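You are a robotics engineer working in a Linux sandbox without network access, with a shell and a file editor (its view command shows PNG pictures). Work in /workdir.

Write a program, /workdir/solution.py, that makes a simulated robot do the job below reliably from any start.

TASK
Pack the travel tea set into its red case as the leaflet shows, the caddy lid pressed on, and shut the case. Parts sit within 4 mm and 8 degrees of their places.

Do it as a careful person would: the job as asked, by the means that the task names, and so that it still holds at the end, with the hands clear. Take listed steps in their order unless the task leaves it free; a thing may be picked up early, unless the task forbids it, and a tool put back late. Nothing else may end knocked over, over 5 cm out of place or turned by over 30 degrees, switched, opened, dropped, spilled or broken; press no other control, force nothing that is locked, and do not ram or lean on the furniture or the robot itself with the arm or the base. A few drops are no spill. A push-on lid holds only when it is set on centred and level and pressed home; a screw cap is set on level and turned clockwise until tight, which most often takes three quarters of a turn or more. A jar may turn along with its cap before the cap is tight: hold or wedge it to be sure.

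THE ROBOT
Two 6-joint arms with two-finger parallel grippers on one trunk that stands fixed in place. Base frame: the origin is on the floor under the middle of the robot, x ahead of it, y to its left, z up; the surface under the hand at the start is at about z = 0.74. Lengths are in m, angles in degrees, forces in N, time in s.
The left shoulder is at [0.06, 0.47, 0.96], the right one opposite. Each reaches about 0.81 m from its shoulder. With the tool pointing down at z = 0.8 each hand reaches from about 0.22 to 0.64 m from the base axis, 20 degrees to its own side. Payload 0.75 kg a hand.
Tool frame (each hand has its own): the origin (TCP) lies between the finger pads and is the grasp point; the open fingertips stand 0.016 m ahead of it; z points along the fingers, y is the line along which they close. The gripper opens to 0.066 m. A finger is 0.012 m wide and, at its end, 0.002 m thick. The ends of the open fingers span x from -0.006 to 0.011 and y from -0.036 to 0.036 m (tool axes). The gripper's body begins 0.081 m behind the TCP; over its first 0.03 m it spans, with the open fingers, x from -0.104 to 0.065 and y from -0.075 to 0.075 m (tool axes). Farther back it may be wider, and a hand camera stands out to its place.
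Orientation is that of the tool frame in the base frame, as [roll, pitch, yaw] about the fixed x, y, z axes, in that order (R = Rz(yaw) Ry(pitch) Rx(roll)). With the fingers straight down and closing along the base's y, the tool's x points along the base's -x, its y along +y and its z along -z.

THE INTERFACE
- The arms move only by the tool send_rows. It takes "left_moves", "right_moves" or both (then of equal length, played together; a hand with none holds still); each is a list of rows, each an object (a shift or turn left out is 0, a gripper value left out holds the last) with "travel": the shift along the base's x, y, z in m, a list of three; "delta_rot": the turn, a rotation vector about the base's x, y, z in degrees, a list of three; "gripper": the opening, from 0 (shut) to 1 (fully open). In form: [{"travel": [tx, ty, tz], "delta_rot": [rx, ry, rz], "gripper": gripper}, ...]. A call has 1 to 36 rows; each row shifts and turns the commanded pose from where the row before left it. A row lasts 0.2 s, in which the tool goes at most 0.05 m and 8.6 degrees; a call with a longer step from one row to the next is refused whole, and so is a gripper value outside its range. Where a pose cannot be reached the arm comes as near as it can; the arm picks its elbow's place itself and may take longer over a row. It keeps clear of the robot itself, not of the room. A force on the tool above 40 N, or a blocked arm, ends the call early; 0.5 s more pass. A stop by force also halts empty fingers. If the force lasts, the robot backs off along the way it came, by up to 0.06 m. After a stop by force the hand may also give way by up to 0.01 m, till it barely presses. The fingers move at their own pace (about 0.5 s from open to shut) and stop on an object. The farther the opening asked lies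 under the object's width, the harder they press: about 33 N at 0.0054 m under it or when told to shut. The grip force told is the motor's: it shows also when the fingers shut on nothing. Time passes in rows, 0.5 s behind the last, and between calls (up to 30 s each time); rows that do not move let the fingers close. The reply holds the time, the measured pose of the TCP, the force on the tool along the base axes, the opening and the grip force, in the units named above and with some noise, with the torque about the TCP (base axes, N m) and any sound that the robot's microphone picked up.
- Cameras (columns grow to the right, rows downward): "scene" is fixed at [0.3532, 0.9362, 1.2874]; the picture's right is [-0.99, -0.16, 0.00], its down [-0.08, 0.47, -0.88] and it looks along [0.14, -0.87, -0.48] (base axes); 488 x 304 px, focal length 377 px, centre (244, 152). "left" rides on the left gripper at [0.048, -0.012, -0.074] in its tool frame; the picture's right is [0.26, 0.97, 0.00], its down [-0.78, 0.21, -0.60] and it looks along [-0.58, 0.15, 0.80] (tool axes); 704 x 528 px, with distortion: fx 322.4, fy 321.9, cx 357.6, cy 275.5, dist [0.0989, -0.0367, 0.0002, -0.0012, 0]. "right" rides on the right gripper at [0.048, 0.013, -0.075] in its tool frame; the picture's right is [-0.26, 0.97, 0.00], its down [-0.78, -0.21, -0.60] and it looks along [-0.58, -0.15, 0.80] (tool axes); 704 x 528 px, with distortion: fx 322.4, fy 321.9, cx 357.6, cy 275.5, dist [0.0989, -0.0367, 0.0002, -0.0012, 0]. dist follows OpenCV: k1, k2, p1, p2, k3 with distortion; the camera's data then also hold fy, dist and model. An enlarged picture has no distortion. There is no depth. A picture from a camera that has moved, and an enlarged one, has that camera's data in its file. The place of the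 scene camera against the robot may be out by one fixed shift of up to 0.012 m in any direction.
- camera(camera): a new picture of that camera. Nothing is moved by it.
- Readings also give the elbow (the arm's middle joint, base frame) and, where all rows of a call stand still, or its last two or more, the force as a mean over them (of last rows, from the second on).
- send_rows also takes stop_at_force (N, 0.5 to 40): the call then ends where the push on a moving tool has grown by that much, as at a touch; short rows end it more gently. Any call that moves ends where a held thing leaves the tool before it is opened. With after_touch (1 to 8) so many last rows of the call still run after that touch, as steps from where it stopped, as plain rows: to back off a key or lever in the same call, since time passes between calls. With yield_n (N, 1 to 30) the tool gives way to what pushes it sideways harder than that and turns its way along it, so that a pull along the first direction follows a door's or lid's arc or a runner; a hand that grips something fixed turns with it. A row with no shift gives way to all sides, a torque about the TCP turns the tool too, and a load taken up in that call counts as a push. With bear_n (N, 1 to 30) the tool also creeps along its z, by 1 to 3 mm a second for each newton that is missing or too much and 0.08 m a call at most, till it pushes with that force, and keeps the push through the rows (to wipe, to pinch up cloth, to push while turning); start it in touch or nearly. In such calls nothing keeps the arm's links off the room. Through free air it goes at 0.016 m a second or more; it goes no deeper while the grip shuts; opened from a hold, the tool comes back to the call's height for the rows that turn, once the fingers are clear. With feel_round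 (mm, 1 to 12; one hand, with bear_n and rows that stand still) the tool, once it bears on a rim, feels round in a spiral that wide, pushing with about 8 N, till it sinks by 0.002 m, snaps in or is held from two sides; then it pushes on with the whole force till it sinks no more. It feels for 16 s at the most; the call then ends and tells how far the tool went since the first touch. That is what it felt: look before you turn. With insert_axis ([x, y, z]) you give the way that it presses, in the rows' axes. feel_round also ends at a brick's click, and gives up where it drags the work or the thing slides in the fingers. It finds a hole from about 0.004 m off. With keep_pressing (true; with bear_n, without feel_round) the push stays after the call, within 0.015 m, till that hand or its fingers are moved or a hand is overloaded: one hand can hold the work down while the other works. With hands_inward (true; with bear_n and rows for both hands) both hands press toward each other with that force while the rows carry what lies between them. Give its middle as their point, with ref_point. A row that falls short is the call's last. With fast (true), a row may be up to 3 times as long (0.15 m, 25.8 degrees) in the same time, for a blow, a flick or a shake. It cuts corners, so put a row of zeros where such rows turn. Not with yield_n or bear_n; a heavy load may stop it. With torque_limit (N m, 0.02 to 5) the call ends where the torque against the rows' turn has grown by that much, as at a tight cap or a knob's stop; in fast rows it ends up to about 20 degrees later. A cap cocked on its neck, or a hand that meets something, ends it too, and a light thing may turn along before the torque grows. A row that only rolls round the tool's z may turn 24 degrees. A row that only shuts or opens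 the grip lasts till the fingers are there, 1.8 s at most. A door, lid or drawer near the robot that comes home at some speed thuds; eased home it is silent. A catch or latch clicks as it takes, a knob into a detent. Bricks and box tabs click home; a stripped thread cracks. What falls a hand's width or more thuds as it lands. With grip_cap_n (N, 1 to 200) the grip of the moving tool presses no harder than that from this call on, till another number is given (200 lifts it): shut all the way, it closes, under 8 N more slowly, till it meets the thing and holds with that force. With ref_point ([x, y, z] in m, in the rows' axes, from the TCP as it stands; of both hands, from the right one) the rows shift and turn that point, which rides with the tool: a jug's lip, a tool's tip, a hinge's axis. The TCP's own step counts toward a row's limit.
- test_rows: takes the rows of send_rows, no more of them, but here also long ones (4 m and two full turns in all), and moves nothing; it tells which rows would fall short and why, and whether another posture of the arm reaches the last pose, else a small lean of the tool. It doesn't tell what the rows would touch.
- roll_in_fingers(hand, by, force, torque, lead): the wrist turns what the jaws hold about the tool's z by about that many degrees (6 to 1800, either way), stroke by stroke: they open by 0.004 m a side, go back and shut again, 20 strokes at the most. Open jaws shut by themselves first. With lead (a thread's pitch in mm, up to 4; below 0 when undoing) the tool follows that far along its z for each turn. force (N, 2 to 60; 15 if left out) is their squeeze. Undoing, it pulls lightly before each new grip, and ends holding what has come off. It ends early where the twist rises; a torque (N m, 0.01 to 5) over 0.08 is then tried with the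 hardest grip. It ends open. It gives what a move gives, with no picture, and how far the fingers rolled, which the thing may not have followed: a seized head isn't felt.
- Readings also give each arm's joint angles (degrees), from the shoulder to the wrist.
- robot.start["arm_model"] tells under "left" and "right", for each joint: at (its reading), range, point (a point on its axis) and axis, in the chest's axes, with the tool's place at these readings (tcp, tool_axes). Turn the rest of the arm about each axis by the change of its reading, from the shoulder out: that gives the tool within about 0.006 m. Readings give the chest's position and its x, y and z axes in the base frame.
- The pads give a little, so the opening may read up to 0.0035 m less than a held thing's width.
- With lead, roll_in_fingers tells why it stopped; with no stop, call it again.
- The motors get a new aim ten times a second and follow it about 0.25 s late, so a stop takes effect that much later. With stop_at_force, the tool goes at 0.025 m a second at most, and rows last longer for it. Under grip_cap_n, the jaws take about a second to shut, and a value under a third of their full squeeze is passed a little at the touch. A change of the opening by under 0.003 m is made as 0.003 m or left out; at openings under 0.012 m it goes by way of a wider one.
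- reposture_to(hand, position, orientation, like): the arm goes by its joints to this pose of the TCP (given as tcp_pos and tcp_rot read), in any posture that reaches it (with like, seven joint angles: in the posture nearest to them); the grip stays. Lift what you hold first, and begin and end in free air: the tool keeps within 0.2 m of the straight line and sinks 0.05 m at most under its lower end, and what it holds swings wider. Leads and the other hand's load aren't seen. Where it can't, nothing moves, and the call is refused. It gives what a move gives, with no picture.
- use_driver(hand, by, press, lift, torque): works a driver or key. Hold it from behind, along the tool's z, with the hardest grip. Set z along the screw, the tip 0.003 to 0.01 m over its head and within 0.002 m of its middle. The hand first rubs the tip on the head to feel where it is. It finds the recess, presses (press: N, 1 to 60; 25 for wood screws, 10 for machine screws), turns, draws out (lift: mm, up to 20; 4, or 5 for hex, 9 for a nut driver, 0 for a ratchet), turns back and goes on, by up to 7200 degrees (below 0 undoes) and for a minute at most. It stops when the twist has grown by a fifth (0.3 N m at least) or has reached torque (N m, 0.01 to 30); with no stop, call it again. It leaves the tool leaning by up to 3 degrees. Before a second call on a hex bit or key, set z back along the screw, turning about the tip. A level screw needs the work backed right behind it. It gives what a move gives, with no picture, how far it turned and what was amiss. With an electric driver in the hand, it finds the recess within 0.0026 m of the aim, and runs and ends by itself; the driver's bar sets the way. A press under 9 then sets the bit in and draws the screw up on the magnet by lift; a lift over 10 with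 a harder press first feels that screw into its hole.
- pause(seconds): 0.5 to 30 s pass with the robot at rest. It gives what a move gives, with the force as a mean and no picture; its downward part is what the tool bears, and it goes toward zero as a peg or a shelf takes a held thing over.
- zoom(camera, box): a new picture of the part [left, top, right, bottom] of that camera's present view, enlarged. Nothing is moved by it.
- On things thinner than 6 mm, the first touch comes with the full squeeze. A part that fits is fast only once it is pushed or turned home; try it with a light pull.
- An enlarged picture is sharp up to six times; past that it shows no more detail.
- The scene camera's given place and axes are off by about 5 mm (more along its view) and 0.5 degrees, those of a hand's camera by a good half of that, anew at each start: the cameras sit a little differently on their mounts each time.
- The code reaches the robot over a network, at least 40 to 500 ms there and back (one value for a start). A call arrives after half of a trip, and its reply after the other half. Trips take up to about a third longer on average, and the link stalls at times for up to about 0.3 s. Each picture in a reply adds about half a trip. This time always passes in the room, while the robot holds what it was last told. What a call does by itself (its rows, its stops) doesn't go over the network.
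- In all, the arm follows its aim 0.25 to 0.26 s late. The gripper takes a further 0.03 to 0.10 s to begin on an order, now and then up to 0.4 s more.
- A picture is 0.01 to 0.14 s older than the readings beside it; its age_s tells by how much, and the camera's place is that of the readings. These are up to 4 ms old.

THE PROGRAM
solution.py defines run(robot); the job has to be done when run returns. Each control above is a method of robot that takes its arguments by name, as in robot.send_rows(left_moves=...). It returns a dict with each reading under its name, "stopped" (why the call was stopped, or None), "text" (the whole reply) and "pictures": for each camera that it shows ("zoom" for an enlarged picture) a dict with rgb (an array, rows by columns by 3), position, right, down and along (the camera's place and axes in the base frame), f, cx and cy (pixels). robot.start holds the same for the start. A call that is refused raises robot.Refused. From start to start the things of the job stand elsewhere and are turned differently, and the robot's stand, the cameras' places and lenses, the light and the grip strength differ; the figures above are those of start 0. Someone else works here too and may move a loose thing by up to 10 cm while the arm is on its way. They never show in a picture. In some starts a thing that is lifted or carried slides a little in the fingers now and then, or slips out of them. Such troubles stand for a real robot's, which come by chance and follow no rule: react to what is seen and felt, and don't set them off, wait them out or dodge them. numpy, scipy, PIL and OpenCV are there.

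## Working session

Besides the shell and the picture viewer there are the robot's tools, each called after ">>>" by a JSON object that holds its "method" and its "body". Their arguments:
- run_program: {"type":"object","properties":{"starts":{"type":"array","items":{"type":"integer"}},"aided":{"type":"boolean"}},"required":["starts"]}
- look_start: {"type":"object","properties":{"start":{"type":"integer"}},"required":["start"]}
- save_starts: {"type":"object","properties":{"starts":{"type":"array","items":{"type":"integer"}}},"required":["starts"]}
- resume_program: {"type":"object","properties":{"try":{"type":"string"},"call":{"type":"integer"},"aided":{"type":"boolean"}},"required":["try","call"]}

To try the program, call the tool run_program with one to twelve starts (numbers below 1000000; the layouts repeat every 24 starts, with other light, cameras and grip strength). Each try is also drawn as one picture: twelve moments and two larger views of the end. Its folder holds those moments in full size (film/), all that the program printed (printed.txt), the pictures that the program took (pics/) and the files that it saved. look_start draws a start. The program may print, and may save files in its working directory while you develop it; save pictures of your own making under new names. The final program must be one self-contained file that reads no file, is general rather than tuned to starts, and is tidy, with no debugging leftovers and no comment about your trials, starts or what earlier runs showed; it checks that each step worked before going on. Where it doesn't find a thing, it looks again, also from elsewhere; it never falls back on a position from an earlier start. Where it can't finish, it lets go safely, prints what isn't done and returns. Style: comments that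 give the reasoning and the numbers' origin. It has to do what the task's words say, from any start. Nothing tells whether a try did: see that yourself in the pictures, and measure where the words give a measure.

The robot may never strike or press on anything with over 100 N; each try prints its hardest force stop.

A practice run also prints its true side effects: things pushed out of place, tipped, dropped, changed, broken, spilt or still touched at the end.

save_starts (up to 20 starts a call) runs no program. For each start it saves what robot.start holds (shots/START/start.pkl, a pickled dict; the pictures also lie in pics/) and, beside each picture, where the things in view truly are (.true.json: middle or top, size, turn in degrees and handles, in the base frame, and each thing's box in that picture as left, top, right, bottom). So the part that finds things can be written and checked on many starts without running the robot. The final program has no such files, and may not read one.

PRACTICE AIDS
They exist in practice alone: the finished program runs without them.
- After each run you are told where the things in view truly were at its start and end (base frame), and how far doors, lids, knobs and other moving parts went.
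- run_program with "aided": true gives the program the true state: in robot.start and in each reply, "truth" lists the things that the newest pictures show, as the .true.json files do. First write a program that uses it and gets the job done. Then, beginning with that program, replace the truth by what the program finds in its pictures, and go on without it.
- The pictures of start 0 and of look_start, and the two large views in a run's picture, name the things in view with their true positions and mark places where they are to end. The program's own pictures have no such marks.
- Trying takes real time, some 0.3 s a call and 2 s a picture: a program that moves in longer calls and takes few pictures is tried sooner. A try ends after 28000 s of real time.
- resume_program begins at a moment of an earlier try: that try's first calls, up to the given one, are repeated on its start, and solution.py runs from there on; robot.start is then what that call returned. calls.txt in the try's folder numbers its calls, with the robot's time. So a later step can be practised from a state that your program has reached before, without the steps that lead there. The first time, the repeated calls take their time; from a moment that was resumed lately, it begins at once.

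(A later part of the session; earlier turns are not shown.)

```bash
cd /workdir && cat src/50_finding.py src/60_scene.py
```

```text
def foam_colour(view, case):
    """The logarithms of the foam's colour in a view that shows it."""
    places = grid(span(FOAM_HALF[0], 0.01), span(FOAM_HALF[1], 0.01), (0,))
    return np.median(view.colours(carry(case, places[foam_pattern(places[:, :2]) > 0])), 0)


# ---------------------------------------------------------------- finding the other things

STANDING = [0.01, 0.01, 1 * MM, 0.1 * DEG, 0.1 * DEG, 5 * DEG]     # the spread of a thing on a known level


def search_leaflet(views):
    """The pose in which the leaflet covers the most paper in all views, or None."""
    chart = Chart((0.4, -1.0), (1.25, 1.0), 6 * MM)
    rows = []
    for share in np.linspace(0.02, 0.98, 5):
        row = line(LEAFLET * (-1, share, share), LEAFLET * (1, share, share), chart.cell)
        paper = 0
        for view in views:
            colours, seen = chart.draw(view, TABLE + row[0, 0, 2])
            # Paper has more blue than the foam; wood and walls have about half as much.
            paper += seen * np.tanh((cv2.morphologyEx(colours[..., 2], cv2.MORPH_CLOSE, np.ones((9, 9)))
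                                     - view.arm.white[2] + 0.15) / 0.1)
        rows.append((row, paper))
    guesses = []
    for yaw in np.arange(-180, 0, 2) * DEG:
        score = sum(correlate(paper, chart.kernel(moved(row, upright((0, 0, 0), yaw)))) for row, paper in rows)
        guesses.append((score.max() / len(rows), yaw, *chart.places.reshape(-1, 2)[score.argmax()]))
    score, yaw, x, y = max(guesses)
    corners = LEAFLET * [(-1, 0, 0), (1, 0, 0), (1, 1, 1), (-1, 1, 1)]
    outline = np.concatenate([line(corners[k], corners[k - 1], 0.01) for k in range(4)])
    fit = Fit(views, outline, upright((x, y, TABLE), yaw), STANDING, (20, 14, 8, 5), signed=True)
    note('leaflet', score, x / MM, y / MM, yaw / DEG, fit.share, fit.pose[:3, 3] / MM, yaw_of(fit.pose) / DEG)  #DEV
    return fit.pose if score > 1 else None


def search_table(views):
    """The table's top as a solid: the rectangle that takes in the most wood and the least else."""
    chart = Chart((0.05, -0.9), (1.2, 0.72), 4 * MM)
    wood = np.zeros(chart.places.shape[:2], np.float32)
    for view in views:
        colours, seen = chart.draw(view, TABLE)
        warmth = colours[..., 0] - colours[..., 2]
        central = (seen > 0) & np.all(np.abs(chart.places - (0.55, 0)) < (0.2, 0.55), -1)
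        if central.sum() > 1000:            # red over blue is 0.25 lower on walls and floor
            wood += seen * np.tanh((warmth - np.median(warmth[central]) + 0.125) / 0.04)

    def best_run(values):
        sums = np.r_[0, np.cumsum(values - 1e-3)]
        end = np.argmax(sums - np.minimum.accumulate(sums))
        return slice(np.argmin(sums[:end + 1]), end)

    tops = []
    for yaw in span(10, 0.5) * DEG:
        turned = sample(wood, ((chart.places @ turn('z', -yaw)[:2, :2] - chart.places[0, 0]) / chart.cell)[..., ::-1])
        xs = slice(len(wood) // 3, len(wood) * 2 // 3)
        for _ in range(2):
            ys = best_run(turned[xs].sum(0))
            xs = best_run(turned[:, ys].sum(1))
        low, high = chart.places[xs.start, ys.start], chart.places[xs.stop - 1, ys.stop - 1]
        tops.append((turned[xs, ys].sum(), Solid.between(upright((0, 0, TABLE), yaw), (*low, -1), (*high, 1))))
    return max(tops, key=lambda top: top[0])[1]


def walls_round(table):
    """Walls stand 2 cm off the table's edges; all but the robot's side are taken to have one."""
    x, y = table.half[:2] + 15 * MM
    return [Solid.between(table.pose, (*low, -1), (*high, 1))
            for low, high in (((x, -2), (2, 2)), ((-2, y), (2, 2)), ((-2, -2), (2, -y)))]


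def off_colour(views, part, pose):
    """How far the hue seen at that pose is from the part's."""
    widest = part.shape[part.shape[:, 0].argmax()]
    points = carry(pose, grid(span(0.7, 0.14), span(0.7, 0.14), (0.5, 0.7, 0.9)) * widest[[0, -2, -1]])
    colours = np.concatenate([view.colours(points) - view.arm.white for view in views])
    if len(colours) == 0:
        return 1.0
    return norm(np.median(colours[:, ::2] - colours[:, 1:2], 0) - HUES[part.kind])


def search_parts(views, parts, chart, floor=TABLE):
    """Poses in which such parts may stand on that floor, as (score, kind, pose), the likeliest first."""
    edges_at = functools.cache(lambda z: chart.edges(views, floor + z))
    finds = []
    for part in {part.kind: part for part in parts}.values():
        if part.is_bar:
            top, yaws = part.outline[part.outline[:, 0, 2] >= part.height], np.arange(0, 180, 3) * DEG
            scores = np.array([chart.match(edges_at(part.height), moved(top, upright((0, 0, 0), yaw))) for yaw in yaws])
        else:
            yaws = [0.0]
            scores = np.average([[chart.match(edges_at(z), circle(radius, 0, count=128))] for radius, z in part.rims],
                                0, [radius for radius, _ in part.rims])
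        for i, j in chart.peaks(scores.max(0), 14):
            pose = upright((*chart.places[i, j], floor), yaws[scores[:, i, j].argmax()])
            # Gloss shifts a hue by up to 0.1; those of different stuffs lie 0.2 or more apart.
            finds.append((scores[:, i, j].max() - 2 * max(off_colour(views, part, pose) - 0.08, 0), part.kind, pose))
    return sorted((find for find in finds if find[0] > 0.2), key=lambda find: -find[0])


def fit_standing(views, part, guess, swing=np.pi):
    """Fits a part that stands upright near the guess, turned from it by up to swing."""
    outline = part.outline
    nearest = min(norm(view.eye[:3, 3] - guess[:3, 3]) for view in views)
    width = np.clip(1.5 * MM * views[0].lens.focal[0] / nearest, 1, 4)
    shifts = span(6 * MM, 1.5 * MM)
    if part.is_bar:
        across = small_move(grid((0,), shifts, (0,), (0,), (0,), span(6, 1.5) * DEG))
        guess = locate(views, outline, guess @ across, width, STANDING).pose
        # Only the ends tell how far along the bar lies, and which way round.
        along = small_move(grid(span(6 * MM + 7 * MM * swing, MM), (0,), (0,), (0,), (0,), span(swing, np.pi)))
        guess = ranked(views, outline[np.abs(outline[:, 1, 0]) < 0.5], guess @ along, 1.5)[0]
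    else:
        guess = locate(views, outline, guess @ frame(grid(shifts, shifts, (0,))), width, STANDING).pose
    if part.spout is not None:
        guess = ranked(views, part.spout, guess @ upright((0, 0, 0), span(swing, 2 * DEG)), 1.5)[0]
    return Fit(views, part.edges(), guess, STANDING, (3, 2))

# ---------------------------------------------------------------- the scene and moving in it

SKY = TABLE + 0.30                          # the open lid and the leaflet stay below this
LOW_THINGS = Solid.between(np.eye(4), (0.15, -0.9, TABLE), (1.1, 0.9, TABLE + 0.07))    # wherever the parts stand
SIGHTING_NOISE = np.array([0.25 * MM] * 3 + [0.07 * DEG] * 3)   # mostly the readings' rounding


class Scene:
    """What is known of the things on the table, and how the arms get about among them."""

    def __init__(self, robot):
        self.robot = robot
        self.arms = [Arm(robot, 'right'), Arm(robot, 'left')]
        # The robot's own deck, and each arm's foot and waist on it.
        self.body = [Solid.between(np.eye(4), (-0.3, -0.6, TABLE), (0.176, 0.6, 0.838))] + [
            Solid.between(frame(arm.shoulder), (-radius, -radius, -0.13), (radius, radius, top), True)
            for arm in self.arms for radius, top in ((0.11, -0.1), (0.065, 0.05))]
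        self.case = None
        self.lid_angle = LID_OPEN
        self.parts = tea_set()
        # Until the table has been surveyed, all that might stand on it counts as being there,
        # and the hands keep within the width of the robot's own stand.
        self.fixtures = [Solid.between(np.eye(4), (0.15, -0.9, TABLE), (1.1, 0.9, SKY - 0.02))]
        self.table = Solid.between(np.eye(4), (0.2, -0.6, 0), (0.85, 0.6, 2))
        self.busy = self.arms[0]            # the arm that was last sent somewhere
        self.random = np.random.default_rng(0)

    def solids(self, without=()):
        solids = self.body + self.fixtures + walls_round(self.table)
        if self.case is not None:
            tray, *lid, handle = case_solids(self.case, self.lid_angle)
            for name, pieces in (('tray', [tray]), ('lid', lid), ('handle', [handle])):
                solids += pieces * (name not in without)
        for part in self.parts:
            if part.pose is not None and part not in without:
                solids += part.solids()
            elif part.pose is None and part.lost_at is not None and 'lost' not in without:
                size = 0.1 + part.radius
                solids.append(Solid.between(frame(part.lost_at), (-size, -size, 0), (size, size, part.height), True))
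        return solids

    def put_case(self, pose):
        """Notes a new pose of the case; what is packed goes along with it."""
        pose = upright(pose[:3, 3], yaw_of(pose))
        for part in self.parts:
            if part.packed:
                part.pose = pose @ inverse(self.case) @ part.pose
        self.case = pose

    @contextlib.contextmanager
    def supposing(self, case=None, lid_angle=None, gone=(), more=()):
        """For planning: the scene with the case or its lid elsewhere, some parts gone or more solids."""
        before = self.case, self.lid_angle, self.fixtures, [part.pose for part in self.parts]
        if case is not None:
            self.put_case(case)
        if lid_angle is not None:
            self.lid_angle = lid_angle
        self.fixtures = self.fixtures + list(more)
        for part in gone:
            part.pose = None
        try:
            yield
        finally:
            self.case, self.lid_angle, self.fixtures, poses = before
            for part, pose in zip(self.parts, poses):
                part.pose = pose

    def loose_parts(self):
        return [part for part in self.parts if part.pose is not None and not part.packed
                and all(part is not arm.held for arm in self.arms)]

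    # -- paths

    @staticmethod
    def polar(arm, tool):
        """A tool pose as heading, range and height from the shoulder, swing off plumb, and roll."""
        x, y, _ = tool[:3, 3] - arm.shoulder
        heading = np.arctan2(y, x)
        rotation = turn('z', -heading) @ tool[:3, :3] @ DOWN
        return np.r_[heading, np.hypot(x, y), tool[2, 3], Rotation.from_matrix(rotation).as_euler('YXZ')]

    @staticmethod
    def sweep(arm, stations):
        """Tool poses through polar stations. Such a way stays in reach and never overwinds the wrist."""
        per_step = np.array([2.4 * DEG, 0.02, 0.02, 4 * DEG, 4 * DEG, 4 * DEG])
        polars = np.concatenate([np.linspace(a, b, 2 * int(norm((b - a) / per_step) / 2) + 3)[1:]
                                 for a, b in zip(stations, stations[1:]) if np.any(a != b)])
        heading, reach, z, pitch, lean, roll = polars.T
        place = np.c_[arm.shoulder[0] + reach * np.cos(heading), arm.shoulder[1] + reach * np.sin(heading), z]
        return frame(place, turn('z', heading) @ turn('y', pitch) @ turn('x', lean) @ turn('z', roll) @ DOWN)

    def detours(self, start, goal):
        """Lists of stations from start to goal, the low and short ones first."""
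        yield [start, goal]
        for z in np.arange(max(start[2], goal[2]), SKY + 0.12, 0.02):
            above = [np.r_[end[:2], z, end[3:]] for end in (start, goal)]
            yield [start, *above, goal]
            for reach in (0.5, 0.42, 0.34):
                if reach < max(start[1], goal[1]):
                    drawn_in = [np.r_[end[0], min(reach, end[1]), end[2:]] for end in above]
                    lifted = [np.r_[end[:2], min(z, end[2] + 0.08), end[3:]] for end in (start, goal)]
                    yield [start, lifted[0], *drawn_in, lifted[1], goal]
        scatter = np.array([0.2, 0.06, 0.03, 0.2, 0.1, 0.5])
        for _ in range(250):
            lift = np.r_[0, 0, self.random.uniform(0, 0.1), 0, 0, 0]
            middle = [end + lift + scatter * self.random.normal((0, -1, 1, 0, 0, 0)) for end in (start, goal)]
            yield [start, start + lift / 2, *middle, goal + lift / 2, goal]

    def route(self, arm, tool, opening):
        """The lowest way to a tool pose that keeps clear of everything."""
        solids = self.solids(without=[arm.held])
        load = arm.held.corners(arm.hold) if arm.held else None
        ends = np.array([arm.tool, tool])
        at_ends = arm.clearance(ends, solids, opening, load)
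        least_leeway = min(0.0, *arm.leeway(ends)) - 0.3 * DEG
        best, best_lack = None, 8 * MM
        for stations in self.detours(self.polar(arm, ends[0]), self.polar(arm, tool)):
            tools = self.sweep(arm, stations)
            if arm.leeway(tools).min() < least_leeway or np.abs(np.diff(arm.joints_for(tools), axis=0)).max() > 1:
                continue
            # The moving arm strays by about 1 cm; less room will do only where an end has less.
            from_ends = norm(tools[:, None, :3, 3] - ends[:, :3, 3])
            wanted = np.minimum(18 * MM, (at_ends - MM + 0.1 * from_ends).min(1))
            lack = np.max(wanted - arm.clearance(tools, solids, opening, load))
            if lack < best_lack:
                best, best_lack = tools[1::2], lack
            if lack <= 0:
                break
        if best is None:
            raise Trouble(f'the {arm.side} arm has no clear way')
        return best

    def travel(self, arm, tool, opening=None):
        """Moves a hand through free air, the other arm first out of its way."""
        for other in self.arms:
            if other is not arm and self.in_the_way(other, arm, tool):
                self.park(other)
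        self.busy = arm
        arm.follow(self.route(arm, tool, max(arm.opening, opening or 0)), opening, 0.6 if arm.held else 1.0)

    @staticmethod
    def in_the_way(other, arm, tool):
        """Hands are 0.12 m in radius; the idle one keeps twice that and more to its own side."""
        furthest = max(other.outward * tool[1, 3], other.outward * arm.tool[1, 3])
        return other.outward * other.tool[1, 3] < min(furthest + 0.32, 0.45)

    def park(self, arm):
        """Draws the hand back to before its own shoulder."""
        tools = frame(grid((arm.shoulder[0] + 0.24,), (arm.shoulder[1],), (TABLE + 0.18, SKY + 0.04)), DOWN)
        low_is_free = arm.clearance(tools, self.solids(), arm.opening)[0] > 0.03
        self.busy = arm
        arm.follow(self.route(arm, tools[0 if low_is_free else 1], arm.opening))

    # -- choosing where to look from

    def viewpoints(self, arm, targets, distances, count=500):
        """Random reachable and free tool poses from which the camera points at one of the targets."""
        uniform = self.random.uniform
        targets = targets[self.random.integers(len(targets), size=count)]
        heading = np.arctan2(*(targets - arm.shoulder).T[1::-1]) + uniform(-110, 110, count) * DEG
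        rotations = tool_rotation(heading, uniform(-30, 35, count) * DEG, uniform(-30, 30, count) * DEG)
        # The picture is free of the fingers above its middle.
        sight = carry(inverse(arm.tool) @ arm.eye, uniform(*distances, (count, 1)) * [0, -0.28, 0.96])
        tools = frame(targets - (rotations @ sight[..., None])[..., 0], rotations)
        tools = tools[(arm.leeway(tools) > 4 * DEG) & (tools[:, 2, 3] > TABLE + 0.06) & (tools[:, 0, 3] > 0.2)]
        load = arm.held.corners(arm.hold) if arm.held else None
        return tools[arm.clearance(tools, self.solids(without=[arm.held]), FULL_OPEN, load) > 30 * MM]

    def sight_of(self, arm, tools, points):
        """For each tool pose and point, 0 if it is hidden, else the sine of the view's steepness."""
        eyes = tools @ inverse(arm.tool) @ arm.eye
        free = arm.lens.free_of(finger_bodies(arm))
        free = cv2.erode(free, np.ones((25, 25), np.uint8), borderValue=0)
        seen = sample(free, arm.lens.pixels(carry(inverse(eyes), points))) > 0
        if self.case is not None:
            lid = Solid.between(lid_pose(self.case, self.lid_angle), (-CASE_HALF[0], -2 * CASE_HALF[1], 0),
                                (CASE_HALF[0], 0, LID_DEPTH))
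            seen &= ~lid.hides(eyes[:, None, :3, 3], points)
        rays = eyes[:, None, :3, 3] - points
        return seen * rays[..., 2] / norm(rays)

    def tour(self, arm, tools):
        """Visits the tool poses, always the nearest next, and yields a view from each."""
        tools = list(tools)
        while tools:
            ways = [np.abs(arm.joints_for(tool) - arm.joints).max() for tool in tools]
            try:
                self.travel(arm, tools.pop(int(np.argmin(ways))), None if arm.held else FULL_OPEN)
            except Trouble as trouble:
                print('A view is left out:', trouble)
                continue
            view = View(arm)
            yield view.mask(case_solids(self.case, self.lid_angle)[1:] + (arm.held.solids() if arm.held else []))

    def scan(self, arm, points, count, distances, earlier=()):
        """Up to count views that, with the earlier ones, show each point twice or more, steeply."""
        def worth_of(who, poses):
            ranges = norm((poses @ inverse(who.tool) @ who.eye)[:, None, :3, 3] - points)
            return self.sight_of(who, poses, points) ** 2 * np.minimum(1, 0.35 / ranges)

        tools = self.viewpoints(arm, points, distances, 2500) if len(points) else []
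        if len(tools) == 0:
            return []
        eyes, worth = (tools @ inverse(arm.tool) @ arm.eye)[:, :3, 3], worth_of(arm, tools)
        # Views that need little twist of the wrist are quicker to reach.
        ease = 1 - 0.12 * np.abs(arm.joints_for(tools)[:, 5] - arm.joints[5])
        covered, chosen = sum((worth_of(view.arm, view.tool[None])[0] for view in earlier), np.zeros(len(points))), []
        for _ in range(count):
            chosen.append(int(np.argmax(ease * (worth @ np.exp(-2 * covered)))))
            covered += worth[chosen[-1]]
            ease = ease * np.minimum(1, norm(eyes - eyes[chosen[-1]]) / 0.07)   # apart, they give depth
        return list(self.tour(arm, tools[sorted(set(chosen))]))

    # -- finding things

    def look_round(self, earlier):
        """Views of the whole table from both hands, most of all of what the earlier ones missed."""
        points = grid(np.arange(0.22, 0.82, 0.035), span(0.65, 0.035), (TABLE + 0.02,))
        points = points[case_solids(self.case)[0].distance(points) > 0.01]
        return [view for arm in self.arms[::-1]
                for view in self.scan(arm, points[arm.outward * (points[:, 1] - self.case[1, 3]) > -0.03],
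                                      7, (0.25, 0.5), earlier)]

    def survey(self):
        """Finds the table's edges, the leaflet and all parts."""
        views = []
        for _ in range(4):
            views += self.look_round(views)
            self.table, leaflet = search_table(views), search_leaflet(views)
            self.identify(views, Chart((0.18, -0.75), (0.9, 0.7), 1.5 * MM))
            missing = [part.name for part in self.parts if part.pose is None]
            if leaflet is not None:
                self.fixtures = [leaflet_solid(leaflet)] + [LOW_THINGS] * bool(missing)
                if not missing:
                    return
        raise Trouble('not found: ' + ', '.join(missing or ['leaflet']))

    def identify(self, views, chart):
        """Gives each part whose place isn't known the likeliest find that no other part stands on."""
        finds = []
        for score, kind, pose in search_parts(views, [part for part in self.parts if part.pose is None], chart):
            fit = fit_standing(views, next(part for part in self.parts if part.kind == kind), pose)
            finds.append((score * fit.share, kind, fit.pose))
            note('find', kind, score, fit.share, fit.pose[:3, 3] / MM)  #DEV
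        for score, kind, pose in sorted(finds, key=lambda find: -find[0]):
            wanted = [part for part in self.parts if part.kind == kind and part.pose is None]
            taken = case_solids(self.case)[:1] + [solid for part in self.parts if part.pose is not None
                                                  for solid in part.solids()]
            if wanted and score > 0.1 and min(solid.distance(pose[:3, 3] + 0.01 * UP) for solid in taken) > 7 * MM:
                wanted[0].pose, wanted[0].lost_at = pose, None
                note('taken', kind, score)  #DEV

    # -- calibration

    def calibrate(self):
        """Finds the case, and from views of it each arm's errors."""
        sightings = []
        for arm in self.arms:
            if arm.tool[2, 3] < SKY + 0.04:
                arm.follow(frame((*arm.tool[:2, 3], SKY + 0.05), DOWN))
        for arm in self.arms:
            view, fit = self.find_case(arm)
            self.case = upright((*fit.pose[:2, 3], FOAM_TOP), yaw_of(fit.pose))
            sightings.append((arm, view.joints, inverse(view.eye) @ fit.pose))
            self.adjust(sightings)
            whites = [foam_colour(view, fit.pose)]
            # Of tall things only the leaflet is left, which stands behind the parts.
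            self.fixtures = [LOW_THINGS, Solid.between(np.eye(4), (0.62, -0.9, TABLE), (1.1, 0.9, SKY - 0.03))]
            for _ in range(4):
                missing = 11 - sum(sighting[0] is arm for sighting in sightings)
                for view in self.tour(arm, self.telling_views(arm, sightings, min(missing, 7))):
                    fit = Fit([view], FOAM_OUTLINE, self.case, ANY_POSE, (10, 8, 5, 3, 3), signed=True)
                    if fit.share < 0.8:
                        fit = search_case(view)[0]
                    if fit.hits > 150 and fit.share > 0.7:
                        sightings.append((arm, view.joints, inverse(view.eye) @ fit.pose))
                        self.adjust(sightings)
                        whites.append(foam_colour(view, fit.pose))
            arm.white = np.median(whites, 0)
            if len(whites) < 6:
                raise Trouble(f'the {arm.side} hand cannot see the case well enough')

    def find_case(self, arm):
        """Looks from one place after another until the foam shows. Returns the view and the fit."""
        targets = grid(np.arange(0.35, 0.7, 0.05), span(0.25, 0.05), (FOAM_TOP,))
        for attempt in range(12):
            view = View(arm)
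            fit = search_case(view)[0]
            # Turned end for end, the outline still finds the border, but no more than a third of its edges.
            if fit.hits > 170 and fit.share > 0.5:
                return view, fit
            if self.case is not None and attempt < 4:
                wanted = carry(self.case, FOAM_OUTLINE[::4, 0])
            else:
                wanted = targets[norm(targets - targets[self.random.integers(len(targets))]) < 0.25]
            tools = self.viewpoints(arm, wanted, (0.3, 0.55), 1500)
            if len(tools):
                self.travel(arm, tools[np.argmax(self.sight_of(arm, tools, wanted).sum(1))])
        raise Trouble('the case is nowhere to be seen')

    def telling_views(self, arm, sightings, count):
        """Tool poses with a good view of the foam, picked to tell the most about the arm's errors."""
        if count <= 0:
            return []
        edges = carry(self.case, FOAM_OUTLINE[::4, 0])
        tools = self.viewpoints(arm, (edges + 2 * self.case[:3, 3]) / 3, (0.17, 0.48), 4000)
        sight = self.sight_of(arm, tools, edges)
        tools = tools[np.argsort(-np.minimum(sight, 0.7).mean(1))[:max(len(tools) // 3, 20)]]
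        known = [joints for who, joints, _ in sightings if who is arm]
        joints = np.r_[known, arm.joints_for(tools)]
        seen_as = inverse(arm.eye_at(joints, arm.errors)) @ self.case
        slopes = np.stack([as_six(inverse(self.case) @ arm.eye_at(joints, arm.errors + 0.01 * change) @ seen_as)
                           for change in np.diag(ERROR_SPREAD)], 1) / (0.01 * SIGHTING_NOISE)
        gains = slopes @ np.swapaxes(slopes, 1, 2)
        information = np.eye(len(ERROR_SPREAD)) + gains[:len(known)].sum(0)
        chosen = []
        for _ in range(min(count, len(tools))):
            chosen.append(int(np.argmax(np.linalg.slogdet(information + gains[len(known):])[1])))
            information = information + gains[len(known) + chosen[-1]]
        return tools[sorted(set(chosen))]

    def adjust(self, sightings):
        """Finds the arms' errors and the case's pose that best explain all sightings of the foam."""
        size = len(ERROR_SPREAD)

        def misfit(values):
            case = upright((*values[-3:-1], FOAM_TOP), values[-1])
            gaps = []
            for arm, errors in zip(self.arms, values[:-3].reshape(2, size)):
                gaps.append(errors / ERROR_SPREAD)
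                own = [sighting[1:] for sighting in sightings if sighting[0] is arm]
                if own:
                    joints, seen_as = map(np.array, zip(*own))
                    gaps.append(np.ravel(as_six(inverse(case) @ arm.eye_at(joints, errors) @ seen_as)
                                         / SIGHTING_NOISE))
                    # The fingertips are known to lie within some millimetres of their reading.
                    true, read = (arm.links(joints[0], share * errors)[1][:3, 3] for share in (1, 0))
                    gaps.append((true - read) / (7 * MM))
            return np.concatenate(gaps)

        start = np.r_[self.arms[0].errors, self.arms[1].errors, self.case[:2, 3], yaw_of(self.case)]
        result = least_squares(misfit, start, x_scale=np.r_[ERROR_SPREAD, ERROR_SPREAD, 0.01, 0.01, 0.05],
                               loss='soft_l1', f_scale=3, max_nfev=25)
        self.arms[0].errors, self.arms[1].errors = result.x[:-3].reshape(2, size)
        self.case = upright((*result.x[-3:-1], FOAM_TOP), result.x[-1])
        if len(sightings) % 11 == 0: note('adjust', len(sightings), rms=np.sqrt(np.mean(result.fun ** 2)), case=result.x[-3:] / [MM, MM, DEG])  #DEV
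```

```bash
cd /workdir && cat src/70_planning.py
```

```text
# ---------------------------------------------------------------- choosing grips

HOVER = 22 * MM                             # how far above a thing the hand stops to look


@functools.cache
def grips_for(part):
    """Tool poses, in the part's frame, in which it can be held, and how awkward each is."""
    tilts = np.arange(-45, 56, 5) * DEG
    if part.is_bar:
        # Past 25 degrees of lean, the far finger would pass over the tongs.
        leans = span(40 if part.kind == 'scoop' else 25, 5) * DEG
        ways = grid(np.arange(0, part.period - DEG, np.pi), tilts, leans, span(0.4, 0.4) * part.radius)
    elif part.spout is not None:
        ways = grid(np.r_[span(60, 7.5) - 90, span(60, 7.5) + 90] * DEG, tilts, (0,), (0,))
    else:
        ways = grid((0,), tilts, (0,), (0,))
    heading, tilt, lean, along = ways.T
    # Fingers that lean take the scoop by its near wall, which leans the same way.
    aside = -11.5 * MM * np.sign(lean) * (np.abs(lean) > 7 * DEG) * (part.kind == 'scoop')
    # On a bar's flat side the lower end of a tilted fingertip counts, not its middle.
    places = np.c_[part.balance + along, aside, part.grip_z + part.is_bar * 4 * MM * np.abs(np.sin(tilt))]
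    grips = frame(places, tool_rotation(heading, tilt, lean)) @ frame(-PAD)
    # With a little tilt the camera sees both the foot of the part and what is under it.
    # A thin knob, though, would swing into line with the fingers.
    best_tilt = 10 * DEG if part.is_bar or part.width > 0.02 else 0
    awkward = ((1 + part.is_tight) * ((tilt - best_tilt) / (30 * DEG)) ** 2
               + np.abs(lean) / (10 * DEG) + np.abs(along) / 0.03)
    if part.spout is not None:              # the fingers have to pass it on their way down
        fingers = np.concatenate([finger_corners(part.width, side, np.arange(0, 50, 4)) for side in (-1, 1)])
        passing = carry(grips, fingers)[:, None] + grid((0,), (0,), np.arange(0, 0.03, 0.005))[:, None]
        clear = part.solids(np.eye(4))[-1].distance(passing).min((1, 2)) > 4 * MM
        grips, awkward = grips[clear], awkward[clear]
    return grips, awkward


def width_in(part, grip):
    """How wide the part is where that grip takes it: off its middle, that is its 3 mm wall."""
    return 3 * MM if abs(carry(grip, PAD[None])[0, 1]) > 6 * MM else part.width


def opening_for(width):
    return min(width + 13 * MM, FULL_OPEN)


def clear_of(part, tools):
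    """From a grip, the tool pose with the fingertips just above the part."""
    return shifted(tools, (part.height - part.grip_z + 9 * MM) * UP)


def backed_off(part, tools):
    """From a grip, the tool pose from which to look at the part: back along the camera's line of sight."""
    return clear_of(part, tools) @ frame(HOVER * np.array([0.44, 0, -0.9]))


class Planner(Scene):
    """Chooses which hand takes a part and how, and where to set it down for another grip."""

    def cramp(self, arm, stations, solids, opening, spare=1.0):
        """How cramped the arm is over some stations (stations x choices x pose); infinite if it can't be there.

        A plan is made with something to spare, as the move itself will come out a little different.
        """
        leeway = arm.leeway(stations).min(0)
        cramp = np.full(len(leeway), np.inf)
        near = leeway > (4 * spare - 3) * DEG
        if near.any():
            room = np.min([arm.clearance(tools[near], solids, opening) for tools in stations], 0)
            twist = np.abs(arm.joints_for(stations[0][near])[:, 5])
            cramp[near] = np.where(room < spare * 3 * MM, np.inf, 3 * np.maximum(1 - room / (12 * MM), 0) ** 2
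                                   + 2 * np.maximum(1 - leeway[near] / (15 * DEG), 0) ** 2 + 0.15 * twist)
        return cramp

    def strain(self, arm, part, pose, grips, spare=1.0):
        """For each grip, how cramped it is with the part at that pose.

        The part may be turned in any way that leaves it looking the same; the best turns are returned too.
        """
        turns = upright((0, 0, 0), np.arange(0, 359 * DEG, part.period or 10 * DEG))
        tools = (pose @ turns @ grips[:, None]).reshape(-1, 4, 4)
        stations = np.array([tools, shifted(tools, (part.depth + HOVER) * UP), backed_off(part, tools)])
        solids = self.solids(without=[part] + self.supports(part, pose))
        strain = self.cramp(arm, stations, solids, opening_for(part.width), spare).reshape(len(grips), -1)
        return strain.min(1), turns[strain.argmin(1)]

    def supports(self, part, pose):
        """What a part at that pose stands in or on."""
        if norm((pose - part.seat(self.case))[:2, 3]) > 0.02:
            return []
        return ['tray'] if part.below is None else [part.below] + self.supports(part.below, pose)

    def grips_at(self, part, pose):
        """For each arm and each of the part's grips, what it costs at that pose."""
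        grips, awkward = grips_for(part)
        usable = np.abs(grips[:, 2, 1]) < (0.01 if self.supports(part, pose) else 1)    # no leaning on the foam
        costs = np.full((2, len(grips)), np.inf)
        costs[:, usable] = [self.strain(arm, part, pose, grips[usable])[0] for arm in self.arms]
        return costs + awkward

    def seating(self, part):
        return self.grips_at(part, part.seat(self.case))

    def stopover(self, part, arm, grips, costs, onward):
        """The best free place on the table for a part that is brought in one of these grips.

        onward tells what each arm and grip cost for the step after.
        Returns the whole cost, the grip's number and the part's pose there.
        """
        choices = [np.argsort(row)[:min(np.isfinite(row).sum(), 25 if part.period else 3)] for row in onward]
        takers = [k for k, choice in enumerate(choices) if len(choice)]
        best = (np.inf, 0, None)
        if not takers:
            return best
        all_grips = grips_for(part)[0]
        places = grid(np.arange(0.22, 0.72, 0.01), span(0.62, 0.01), [TABLE + 0.01] * (4 if part.period else 1))
        poses = upright(places - 0.01 * UP, self.random.uniform(-np.pi, np.pi, len(places)))
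        # The part lies within its half width of these points.
        core = carry(poses, grid(np.unique(span(1, 0.5) * (part.radius - part.half_width)),
                                 (0, -0.015)[:1 + (part.spout is not None)], (0.01, 0.05)))
        room = np.min([solid.distance(core) for solid in self.solids(without=[part])]
                      + [5 * MM - self.table.distance(core)], (0, 2)) - part.half_width
        ranges = np.array([norm((places - who.shoulder)[:, :2]) for who in self.arms])
        # Beyond 0.56 m from a shoulder the hand has to tilt more and more.
        stretch = np.maximum(ranges - 0.56, 0) / 0.1
        hassle = 2 * np.maximum(1 - room / 0.04, 0) + norm(places - part.pose[:3, 3]) + norm(
            places - part.seat(self.case)[:3, 3])
        promise = hassle + stretch[self.arms.index(arm)] ** 2 + stretch[takers].min(0) ** 2
        promise += self.random.uniform(0, 1.5, len(places)) + np.where(room > 12 * MM, 0, np.inf)
        for tried, k in enumerate(np.argsort(promise)[:min(np.isfinite(promise).sum(), 500)]):
            if tried > (150 if part.period else 40) and np.isfinite(best[0]):
                break
            pose = poses[k]
            there = costs + self.strain(arm, part, pose, grips)[0] + hassle[k]
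            if there.min() + onward.min() < best[0]:
                away = min((onward[t, choices[t]] + self.strain(self.arms[t], part, pose, all_grips[choices[t]])[0]).min()
                           for t in takers)
                best = min(best, (there.min() + away, there.argmin(), pose), key=lambda plan: plan[0])
        return best

    def plan(self, part, keep_off=None):
        """The arm and the grip with which to take a part, and a stopover's pose if it needs one.

        With keep_off, the part is only to be set aside, out of the way of these solids.
        """
        grips, awkward = grips_for(part)
        taking = self.grips_at(part, part.pose)
        onward = np.array([awkward, awkward]) if keep_off else self.seating(part)
        direct = taking + onward - awkward + (np.inf if keep_off else 0)
        plans = [(costs.min(), arm, costs.argmin(), None) for arm, costs in zip(self.arms, direct)]
        for arm, costs in zip(self.arms, taking):
            if costs.min() + 2 < direct.min():          # a second grip counts as 2
                some = np.argsort(costs)[:min(np.isfinite(costs).sum(), 40 if part.period else 12)]
                with self.supposing(more=keep_off or ()):
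                    cost, k, pose = self.stopover(part, arm, grips[some], costs[some], onward)
                plans.append((cost + 2, arm, some[k], pose))
        cost, arm, k, stopover = min(plans, key=lambda plan: plan[0])
        if not np.isfinite(cost):
            raise Trouble(f'neither hand can move the {part.name} from where it is')
        note('plan', part.name, arm.side, cost=cost, direct=direct.min(), grip=Rotation.from_matrix(grips[k][:3, :3] @ DOWN).as_euler('ZYX', degrees=True) * [1, -1, 1], via=None if stopover is None else stopover[:2, 3])  #DEV
        return arm, self.strain(arm, part, part.pose, grips[k:k + 1])[1][0] @ grips[k], stopover

    def plan_alone(self, part, keep_off=None):
        """The plan for a part if no other stood on the table."""
        with self.supposing(gone=[other for other in self.loose_parts() if other is not part]):
            return self.plan(part, keep_off)

    def plan_clearing(self, part, keep_off=None):
        """For a part that others hinder: the one to set aside first, and the plan for that."""
        arm, grip, stopover = self.plan_alone(part, keep_off)
        spots = [carry(part.pose @ grip, -0.04 * UP[None])[0]] + ([] if stopover is None else [stopover[:3, 3]])
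        needed = [Solid(frame(spot), (0.12, 0.12, 0.12), True) for spot in spots]
        tight = spots[-1 if np.isfinite(self.grips_at(part, part.pose).min()) else 0]
        for other in sorted(self.loose_parts(), key=lambda other: norm(other.pose[:2, 3] - tight[:2]))[:4]:
            if other is not part:
                with contextlib.suppress(Trouble):
                    return other, *self.plan(other, needed + (keep_off or []))
        raise Trouble(f'no room can be made for moving the {part.name}')

    def plan_push(self, places, without):
        """The arm and the tool pose with which shut fingers bear on one of the places, and their point that does."""
        number, heading, tilt = grid(range(len(places)), np.arange(0, 360, 15) * DEG, np.arange(0, 50, 5) * DEG).T
        tips = PAD + np.outer(tilt > 0, (5 * MM, 0, 0))         # tilted, the fingertips touch with their lower end
        tools = frame(places[number.astype(int)], tool_rotation(heading, tilt)) @ frame(-tips)
        stations = np.array([tools, shifted(tools, HOVER * UP)])
        costs = np.array([self.cramp(arm, stations, self.solids(without), 0) + (tilt / (20 * DEG)) ** 2
                          + (arm is not self.busy) for arm in self.arms])
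        who, k = np.unravel_index(costs.argmin(), costs.shape)
        if not np.isfinite(costs[who, k]):
            raise Trouble('neither hand can press there')
        return self.arms[who], tools[k], tips[k]

    # -- the case's lid

    def handle_grips(self, angle, ways):
        """Tool poses round the handle's bar. A way is the dip about the bar, the tilt along it, and the roll."""
        dip, tilt, roll = ways.T
        rotations = turn('x', -dip - np.pi / 2) @ turn('y', tilt) @ turn('z', roll)
        return lid_pose(self.case, angle) @ frame(HANDLE, rotations) @ frame((-PAD[0], 0, -4 * MM))

    def plan_lid(self, count=18):
        """The cost of shutting the lid by its handle, the arm, and the lid's angles with the hand's way at each.

        The round bar turns freely in the fingers, so the hand may take another slant at each angle.
        """
        ways = grid(span(80, 5), span(40, 10), (0, 180)) * DEG
        angles = np.linspace(self.lid_angle, 0, count)
        change = np.sum(((ways[:, None] - ways) * [1, 2, 100]) ** 2, -1) / max(angles[0] - angles[1], DEG) ** 2
        plans = []
        for arm in self.arms:
            total, before = np.zeros(len(ways)), []
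            for angle in angles:
                tools = self.handle_grips(angle, ways)
                stations = [tools] + [tools @ frame((0, 0, -0.03))] * int(angle in angles[[0, -1]])
                with self.supposing(lid_angle=angle, gone=self.parts):
                    cramp = self.cramp(arm, np.array(stations), self.solids(['handle', 'lost']), 16 * MM)
                before.append(np.argmin(total + 0.2 * change, 1))
                total = np.min(total + 0.2 * change, 1) + cramp
            chosen = [total.argmin()]
            for earlier in before[:0:-1]:
                chosen.insert(0, earlier[chosen[0]])
            plans.append((total.min() / count, arm, np.c_[angles, ways[chosen]]))
        return min(plans, key=lambda plan: plan[0])

    # -- where the case has to stand

    def can_take(self, part):
        """Whether a hand gets at a part with some ease, once the others are out of the way."""
        with self.supposing(gone=[other for other in self.loose_parts() if other is not part]):
            return self.grips_at(part, part.pose).min() < 9

    def is_workable(self):
        """Whether the hands can bring each loose part to its seat, and shut the lid."""
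        parts = sorted(self.loose_parts(), key=lambda part: norm((part.pose - lid_pose(self.case, 0))[:3, 3]))
        with contextlib.suppress(Trouble):
            return (all(map(self.can_take, parts)) and all(self.seating(part).min() < 4 for part in parts)
                    and self.plan_lid(6)[0] < 3 and all(map(self.plan_alone, parts)))
        return False

    def handovers(self, case):
        """Roughly how many parts would have to change hands; an arm works up to 0.68 m from its shoulder."""
        return sum(min(max(norm((pose[:3, 3] - arm.shoulder)[:2]) for pose in (part.pose, part.seat(case)))
                       for arm in self.arms) > 0.68 for part in self.loose_parts())

    def slide_to(self, goal, swing):
        """Poses of the case as it is slid to the goal: straight there, then turned by swing on the spot."""
        middle = frame((0, 46 * MM, 0))     # of what the tray and the open lid cover together
        start, end = self.case @ middle, goal @ middle
        there = frame(end[:3, 3], start[:3, :3])
        turns = upright((0, 0, 0), np.linspace(0, swing, int(abs(swing) / (4 * DEG)) + 2)[1:])
        return np.r_[straight(start, there, 12 * MM), there @ turns] @ inverse(middle)

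    def obstacles(self, path):
        """The parts that the case would come near on that path, or None if it meets anything else."""
        def gaps(points):
            local = carry(inverse(np.r_[[self.case], path]), points)
            return np.min([solid.distance(local).min(1) for solid in case_solids(np.eye(4), self.lid_angle)], 0)

        corners = carry(path, np.concatenate([solid.corners() for solid in case_solids(np.eye(4), self.lid_angle)]))
        if (min(solid.distance(corners).min() for solid in self.body + self.fixtures + walls_round(self.table)) < 0.015
                or self.table.distance(path[:, :3, 3]).max() > -0.09):
            return None
        near = [(part, gaps(part.corners(part.pose))) for part in self.loose_parts()]
        # A part that is close already does no harm if the case draws away from it.
        return [part for part, gap in near
                if gap.min() < min(25 * MM, gap[0] - 2 * MM) or gap[3:].min(initial=1) < 12 * MM]

    def plan_case(self):
        """The easiest slide after which the case faces the robot and all can be reached.

        Returns its goal and swing, and the parts that have to be set aside first.
        """
        options = []
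        for x, y, yaw in grid(np.arange(0.4, 0.49, 0.02), np.arange(-0.24, 0.01, 0.02), np.array([-100, -90, -80]) * DEG):
            goal, short = upright((x, y, self.case[2, 3]), yaw), wrap(yaw - yaw_of(self.case))
            if self.table.distance(case_solids(goal)[0].corners()).max() > -0.01:
                continue
            for swing in [short] + [short - np.sign(short) * 2 * np.pi] * int(abs(short) > 2):
                path = self.slide_to(goal, swing)
                parts = self.obstacles(path)
                if parts is not None:       # setting a part aside is as much work as 20 steps of the slide
                    options.append((len(path) + 20 * (len(parts) + self.handovers(goal)), goal, swing, parts))
        movable = functools.cache(self.can_take)
        for _, goal, swing, parts in sorted(options, key=lambda option: option[0]):
            if all(map(movable, parts)):
                with self.supposing(case=goal, gone=parts):
                    if self.is_workable():
                        note('case to', goal[:2, 3], yaw_of(goal) / DEG, swing / DEG, *[part.name for part in parts])  #DEV
                        return goal, swing, parts
        raise Trouble('there is no place for the case at which all can be reached')

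    def plan_stroke(self, path):
        """The arm and the grip that take the case furthest along a path, its width, and how many steps that is."""
        # The foam can be pinched between two holes, or with the wall: x, y, heading, width.
        pinches = np.array([(x, -100.8, 0, 24.5) for x in (-108, -36, 36, 108)]
                           + [(x, -64.5, 90, 24) for x in (-145, -72, 0, 72, 145)]
                           + [(-142, 57.7, 90, 32), (-51.6, 57.7, 90, 36), (40, 57.7, 90, 37), (134, 57.7, 90, 48)])
        number, flip, tilt, lean = grid(range(len(pinches)), (0, 180), span(45, 15), span(15, 15)).T
        x, y, heading, width = pinches[number.astype(int)].T
        grips = frame(np.c_[x, y, 0 * x - 9] * MM,
                      tool_rotation((heading + flip) * DEG, tilt * DEG, lean * DEG)) @ frame(-PAD)
        plans = []
        for arm in self.arms:
            cramps = []
            for case in [self.case, *path]:
                with self.supposing(case=case):
                    stations = np.array([case @ grips, shifted(case @ grips, 0.04 * UP)])
                    cramps.append(self.cramp(arm, stations, self.solids(['tray']), 0.045))
            worst = np.maximum.accumulate(cramps)
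            steps = np.sum(worst < 2.5, 0) - 1
            # Far from the middle, the pinch has more twist to bear.
            costs = (worst[steps, np.arange(len(grips))] + (tilt / 30) ** 2 + np.abs(lean) / 3
                     + np.hypot(x, y - 30) / 50 - steps)
            k = costs.argmin()
            plans.append((costs[k], arm, grips[k], width[k] * MM, steps[k]))
        _, arm, grip, width, steps = min(plans, key=lambda plan: plan[0])
        if steps < 1:
            raise Trouble('neither hand can slide the case')
        note('stroke', arm.side, carry(grip, PAD[None])[0] / MM, tilt_of(grip @ frame((0, 0, 0), DOWN)) / DEG, steps, 'of', len(path))  #DEV
        return arm, grip, width, steps
```

```bash
cd /workdir && cat src/80_watching.py
```

```text
# ---------------------------------------------------------------- seeing things again

class Watcher(Planner):
    """Keeps the scene up to date, as things slide, fall or are moved by someone else."""

    def hide(self, view, outline, pose, without):
        """Masks whatever stands between the camera and an outline."""
        points = carry(pose, outline[:, 0]) + 3 * MM * UP       # clear of what it stands on
        return view.mask([solid for solid in self.solids(without + ['lost'])
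                          if solid.hides(view.eye[:3, 3], points).any()])

    def nearest_first(self, place):
        """The arms, first the one that more easily looks at a place."""
        return sorted(self.arms, key=lambda arm: norm(place - arm.shoulder) - 0.15 * (arm is self.busy))

    # -- the case

    def fit_case(self, view):
        self.hide(view, FOAM_OUTLINE, self.case, ['tray'])
        return Fit([view], FOAM_OUTLINE, self.case, [3 * MM, 3 * MM, 0.5 * MM, 0.1 * DEG, 0.1 * DEG, DEG],
                   (12, 8, 5, 3, 2), signed=True)

    def see_case(self, view):
        """Finds the foam as this camera sees it from here, if it shows at all."""
        fit = self.fit_case(view)
        shown('case', view, FOAM_OUTLINE, fit, as_six(inverse(self.case) @ fit.pose))  #DEV
        if fit.seen >= 20:
            if fit.share < 0.4:
                raise Trouble('the case is not where it was')
            self.put_case(fit.pose)

    def anchored(self, views):
        """Copies of the views, each with its camera's pose made to agree with the foam that it shows."""
        views = [copy.copy(view) for view in views]
        for view in views:
            fit = self.fit_case(view)
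            if fit.hits > 30 and fit.share > 0.5:
                view.eye = self.case @ inverse(fit.pose) @ view.eye
        return views

    def find_case_again(self):
        """Looks at the whole case from some way off, for where it stands and how far its lid is open."""
        for arm in self.nearest_first(self.case[:3, 3]) * 3:
            for view in self.scan(arm, carry(self.case, FOAM_OUTLINE[::4, 0]), 1, (0.25, 0.45)):
                fits = [self.fit_case(view)]
                for guess in search_case(view.mask([]))[:4] if fits[0].share < 0.7 else []:
                    with self.supposing(case=upright((*guess.pose[:2, 3], FOAM_TOP), yaw_of(guess.pose))):
                        fits.append(self.fit_case(view))
                fit = max(fits, key=lambda fit: fit.hits)
                shown('case', view, FOAM_OUTLINE, fit, as_six(inverse(self.case) @ fit.pose))  #DEV
                if fit.hits > 30 and fit.share > 0.55:
                    return self.put_case(fit.pose)
        raise Trouble('the case cannot be made out')

    def see_lid(self):
        """Finds how far the lid is open."""
        outline, angles = lid_outline(), np.arange(0, LID_OPEN + DEG, DEG)
        points = carry(lid_pose(self.case, self.lid_angle), outline[::5, 0]) + 0.02 * UP
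        views = [view.mask([]) for view in self.scan(self.busy, points, 2, (0.25, 0.45))]
        if not views:
            raise Trouble('the lid cannot be seen')
        lid = inverse(self.case) @ ranked(views, outline, lid_pose(self.case, angles), 3)[0]
        self.lid_angle = tilt_of(lid)
        note('lid at', self.lid_angle / DEG)  #DEV

    # -- the parts

    def lose(self, part):
        """Notes that a part is not where it was. Returns the trouble that this is."""
        part.lost_at, part.pose, part.packed = np.r_[part.pose[:2, 3], TABLE], None, False
        return Trouble(f'the {part.name} is not where it was')

    def feel_held(self, arm):
        """The pads give by up to 3.5 mm; fingers that have shut twice as far are empty."""
        part = arm.held
        part.pose = arm.tool @ arm.hold
        if arm.opening < part.width - 7 * MM:
            arm.held = None
            raise self.lose(part)

    def see_held(self, view):
        """Finds how the part lies in the fingers, where it may have slid or swung. Tells whether it could."""
        arm, part = view.arm, view.arm.held
        self.feel_held(arm)
        pad = view.tool @ frame(PAD)
        in_pad = frame(-PAD) @ arm.hold
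        outline = moved(part.edges(), in_pad)
        fits = []
        for reach in (1, 3):
            moves = small_move(grid(span(3 * reach, 1) * MM, (0,), span(4 * reach, 1) * MM,
                                    (0,), span(9 * reach, 1.5) * DEG, (0,)))
            fits.append(locate([view.mask([])], outline, pad @ moves, 2, [2 * MM] * 3 + [2 * DEG, 5 * DEG, 2 * DEG]))
            if fits[-1].share > 0.6:
                break
        fit = max(fits, key=lambda fit: fit.hits)
        shown('held', view, outline, fit, as_six(inverse(pad) @ fit.pose))  #DEV
        if fit.share > 0.35:
            part.pose = fit.pose @ in_pad
            arm.hold = inverse(view.tool) @ part.pose
        return fit.share > 0.35

    def fit_home(self, views, part, within):
        """Fits a part as sitting right down in its seat, up to that far from where it is thought to be."""
        outline, shifts = part.edges(sunk=True), span(within, MM)
        home = upright((*part.pose[:2, 3], part.seat(self.case)[2, 3]), yaw_of(part.pose))
        for view in views:
            self.hide(view, outline, home, [part] + self.supports(part, home))
        fit = locate(views, outline, home @ frame(grid(shifts, shifts, (0,))), 1.5,
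                     [within, within, 0.1 * MM, 0.1 * DEG, 0.1 * DEG, 3 * DEG])
        shown(part.name, views[0], outline, fit, as_six(inverse(part.seat(self.case)) @ fit.pose))  #DEV
        return fit

    def fit_seated(self, views, part):
        """Fits a part at its seat: as being home, unless it clearly stands proud or askew."""
        home = self.fit_home(views, part, 4 * MM)
        moves = small_move(grid(*[span(4, 2) * MM] * 2, np.arange(0, 9, 2) * MM, *[span(8, 4) * DEG] * 2, (0,)))
        free = locate(views, part.edges(sunk=True), home.pose @ moves, 2, [2 * MM] * 3 + [3 * DEG] * 3)
        if free.hits > 1.2 * home.hits and free.pose[2, 3] > home.pose[2, 3] - MM:
            shown(part.name, views[0], part.edges(sunk=True), free, as_six(inverse(part.seat(self.case)) @ free.pose))  #DEV
            return free
        return home

    def see_part(self, views, part):
        """Finds a part near where it was."""
        if self.supports(part, part.pose):
            fit = self.fit_seated(views, part)
        else:
            fit = fit_standing([self.hide(view, part.outline, part.pose, [part]) for view in views],
                               part, part.pose, 12 * DEG)
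            shown(part.name, views[0], part.edges(), fit, as_six(inverse(part.pose) @ fit.pose))  #DEV
        # A part that is there bears out over half of its outline, the wood's grain about a third.
        if fit.share < 0.45 or off_colour(views, part, fit.pose) > 0.28:
            note('hue', off_colour(views, part, fit.pose))  #DEV
            raise self.lose(part)
        part.pose = fit.pose

    def review(self, view, but=None):
        """Checks the loose parts that a view shows well, since any of them may have been moved."""
        for part in self.loose_parts():
            ray = view.eye[:3, 3] - part.pose[:3, 3] - part.height * UP
            if part is not but and norm(ray) < 0.3 and ray[2] > 0.4 * norm(ray):
                if self.hide(view, part.outline, part.pose, [part]).trace(part.outline, part.pose)[2].mean() > 0.4:
                    self.see_part([view], part)

    def find_lost(self):
        """Looks for the parts that have gone, round about where they were and then ever further."""
        for radius in (0.14, 0.14, 0.3, 0.3, 1.0):
            lost = [part for part in self.parts if part.pose is None]
            if not lost:
                return
            middle = lost[0].lost_at
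            points = middle + grid(span(radius, 0.02), span(radius, 0.02), (0.03,))
            points = points[(norm(points - middle) < radius) & (self.table.distance(points) < 0)]
            arms = self.nearest_first(middle)[:1 if radius < 0.2 else 2]
            views = [view for arm in arms for view in self.scan(arm, points, 3 if radius < 1 else 7, (0.2, 0.4))]
            if views:
                for part in lost:           # it may be in its seat after all
                    if norm((part.seat(self.case)[:3, 3] - part.lost_at)[:2]) < 0.03:
                        part.pose = part.seat(self.case)
                        with contextlib.suppress(Trouble):
                            self.see_part(self.anchored(views), part)
                self.identify(views, Chart(points.min(0) - 0.08, points.max(0) + 0.08, 1.5 * MM))
        if lost[0].pose is None:
            raise Trouble(f'the {lost[0].name} is nowhere to be seen')
```

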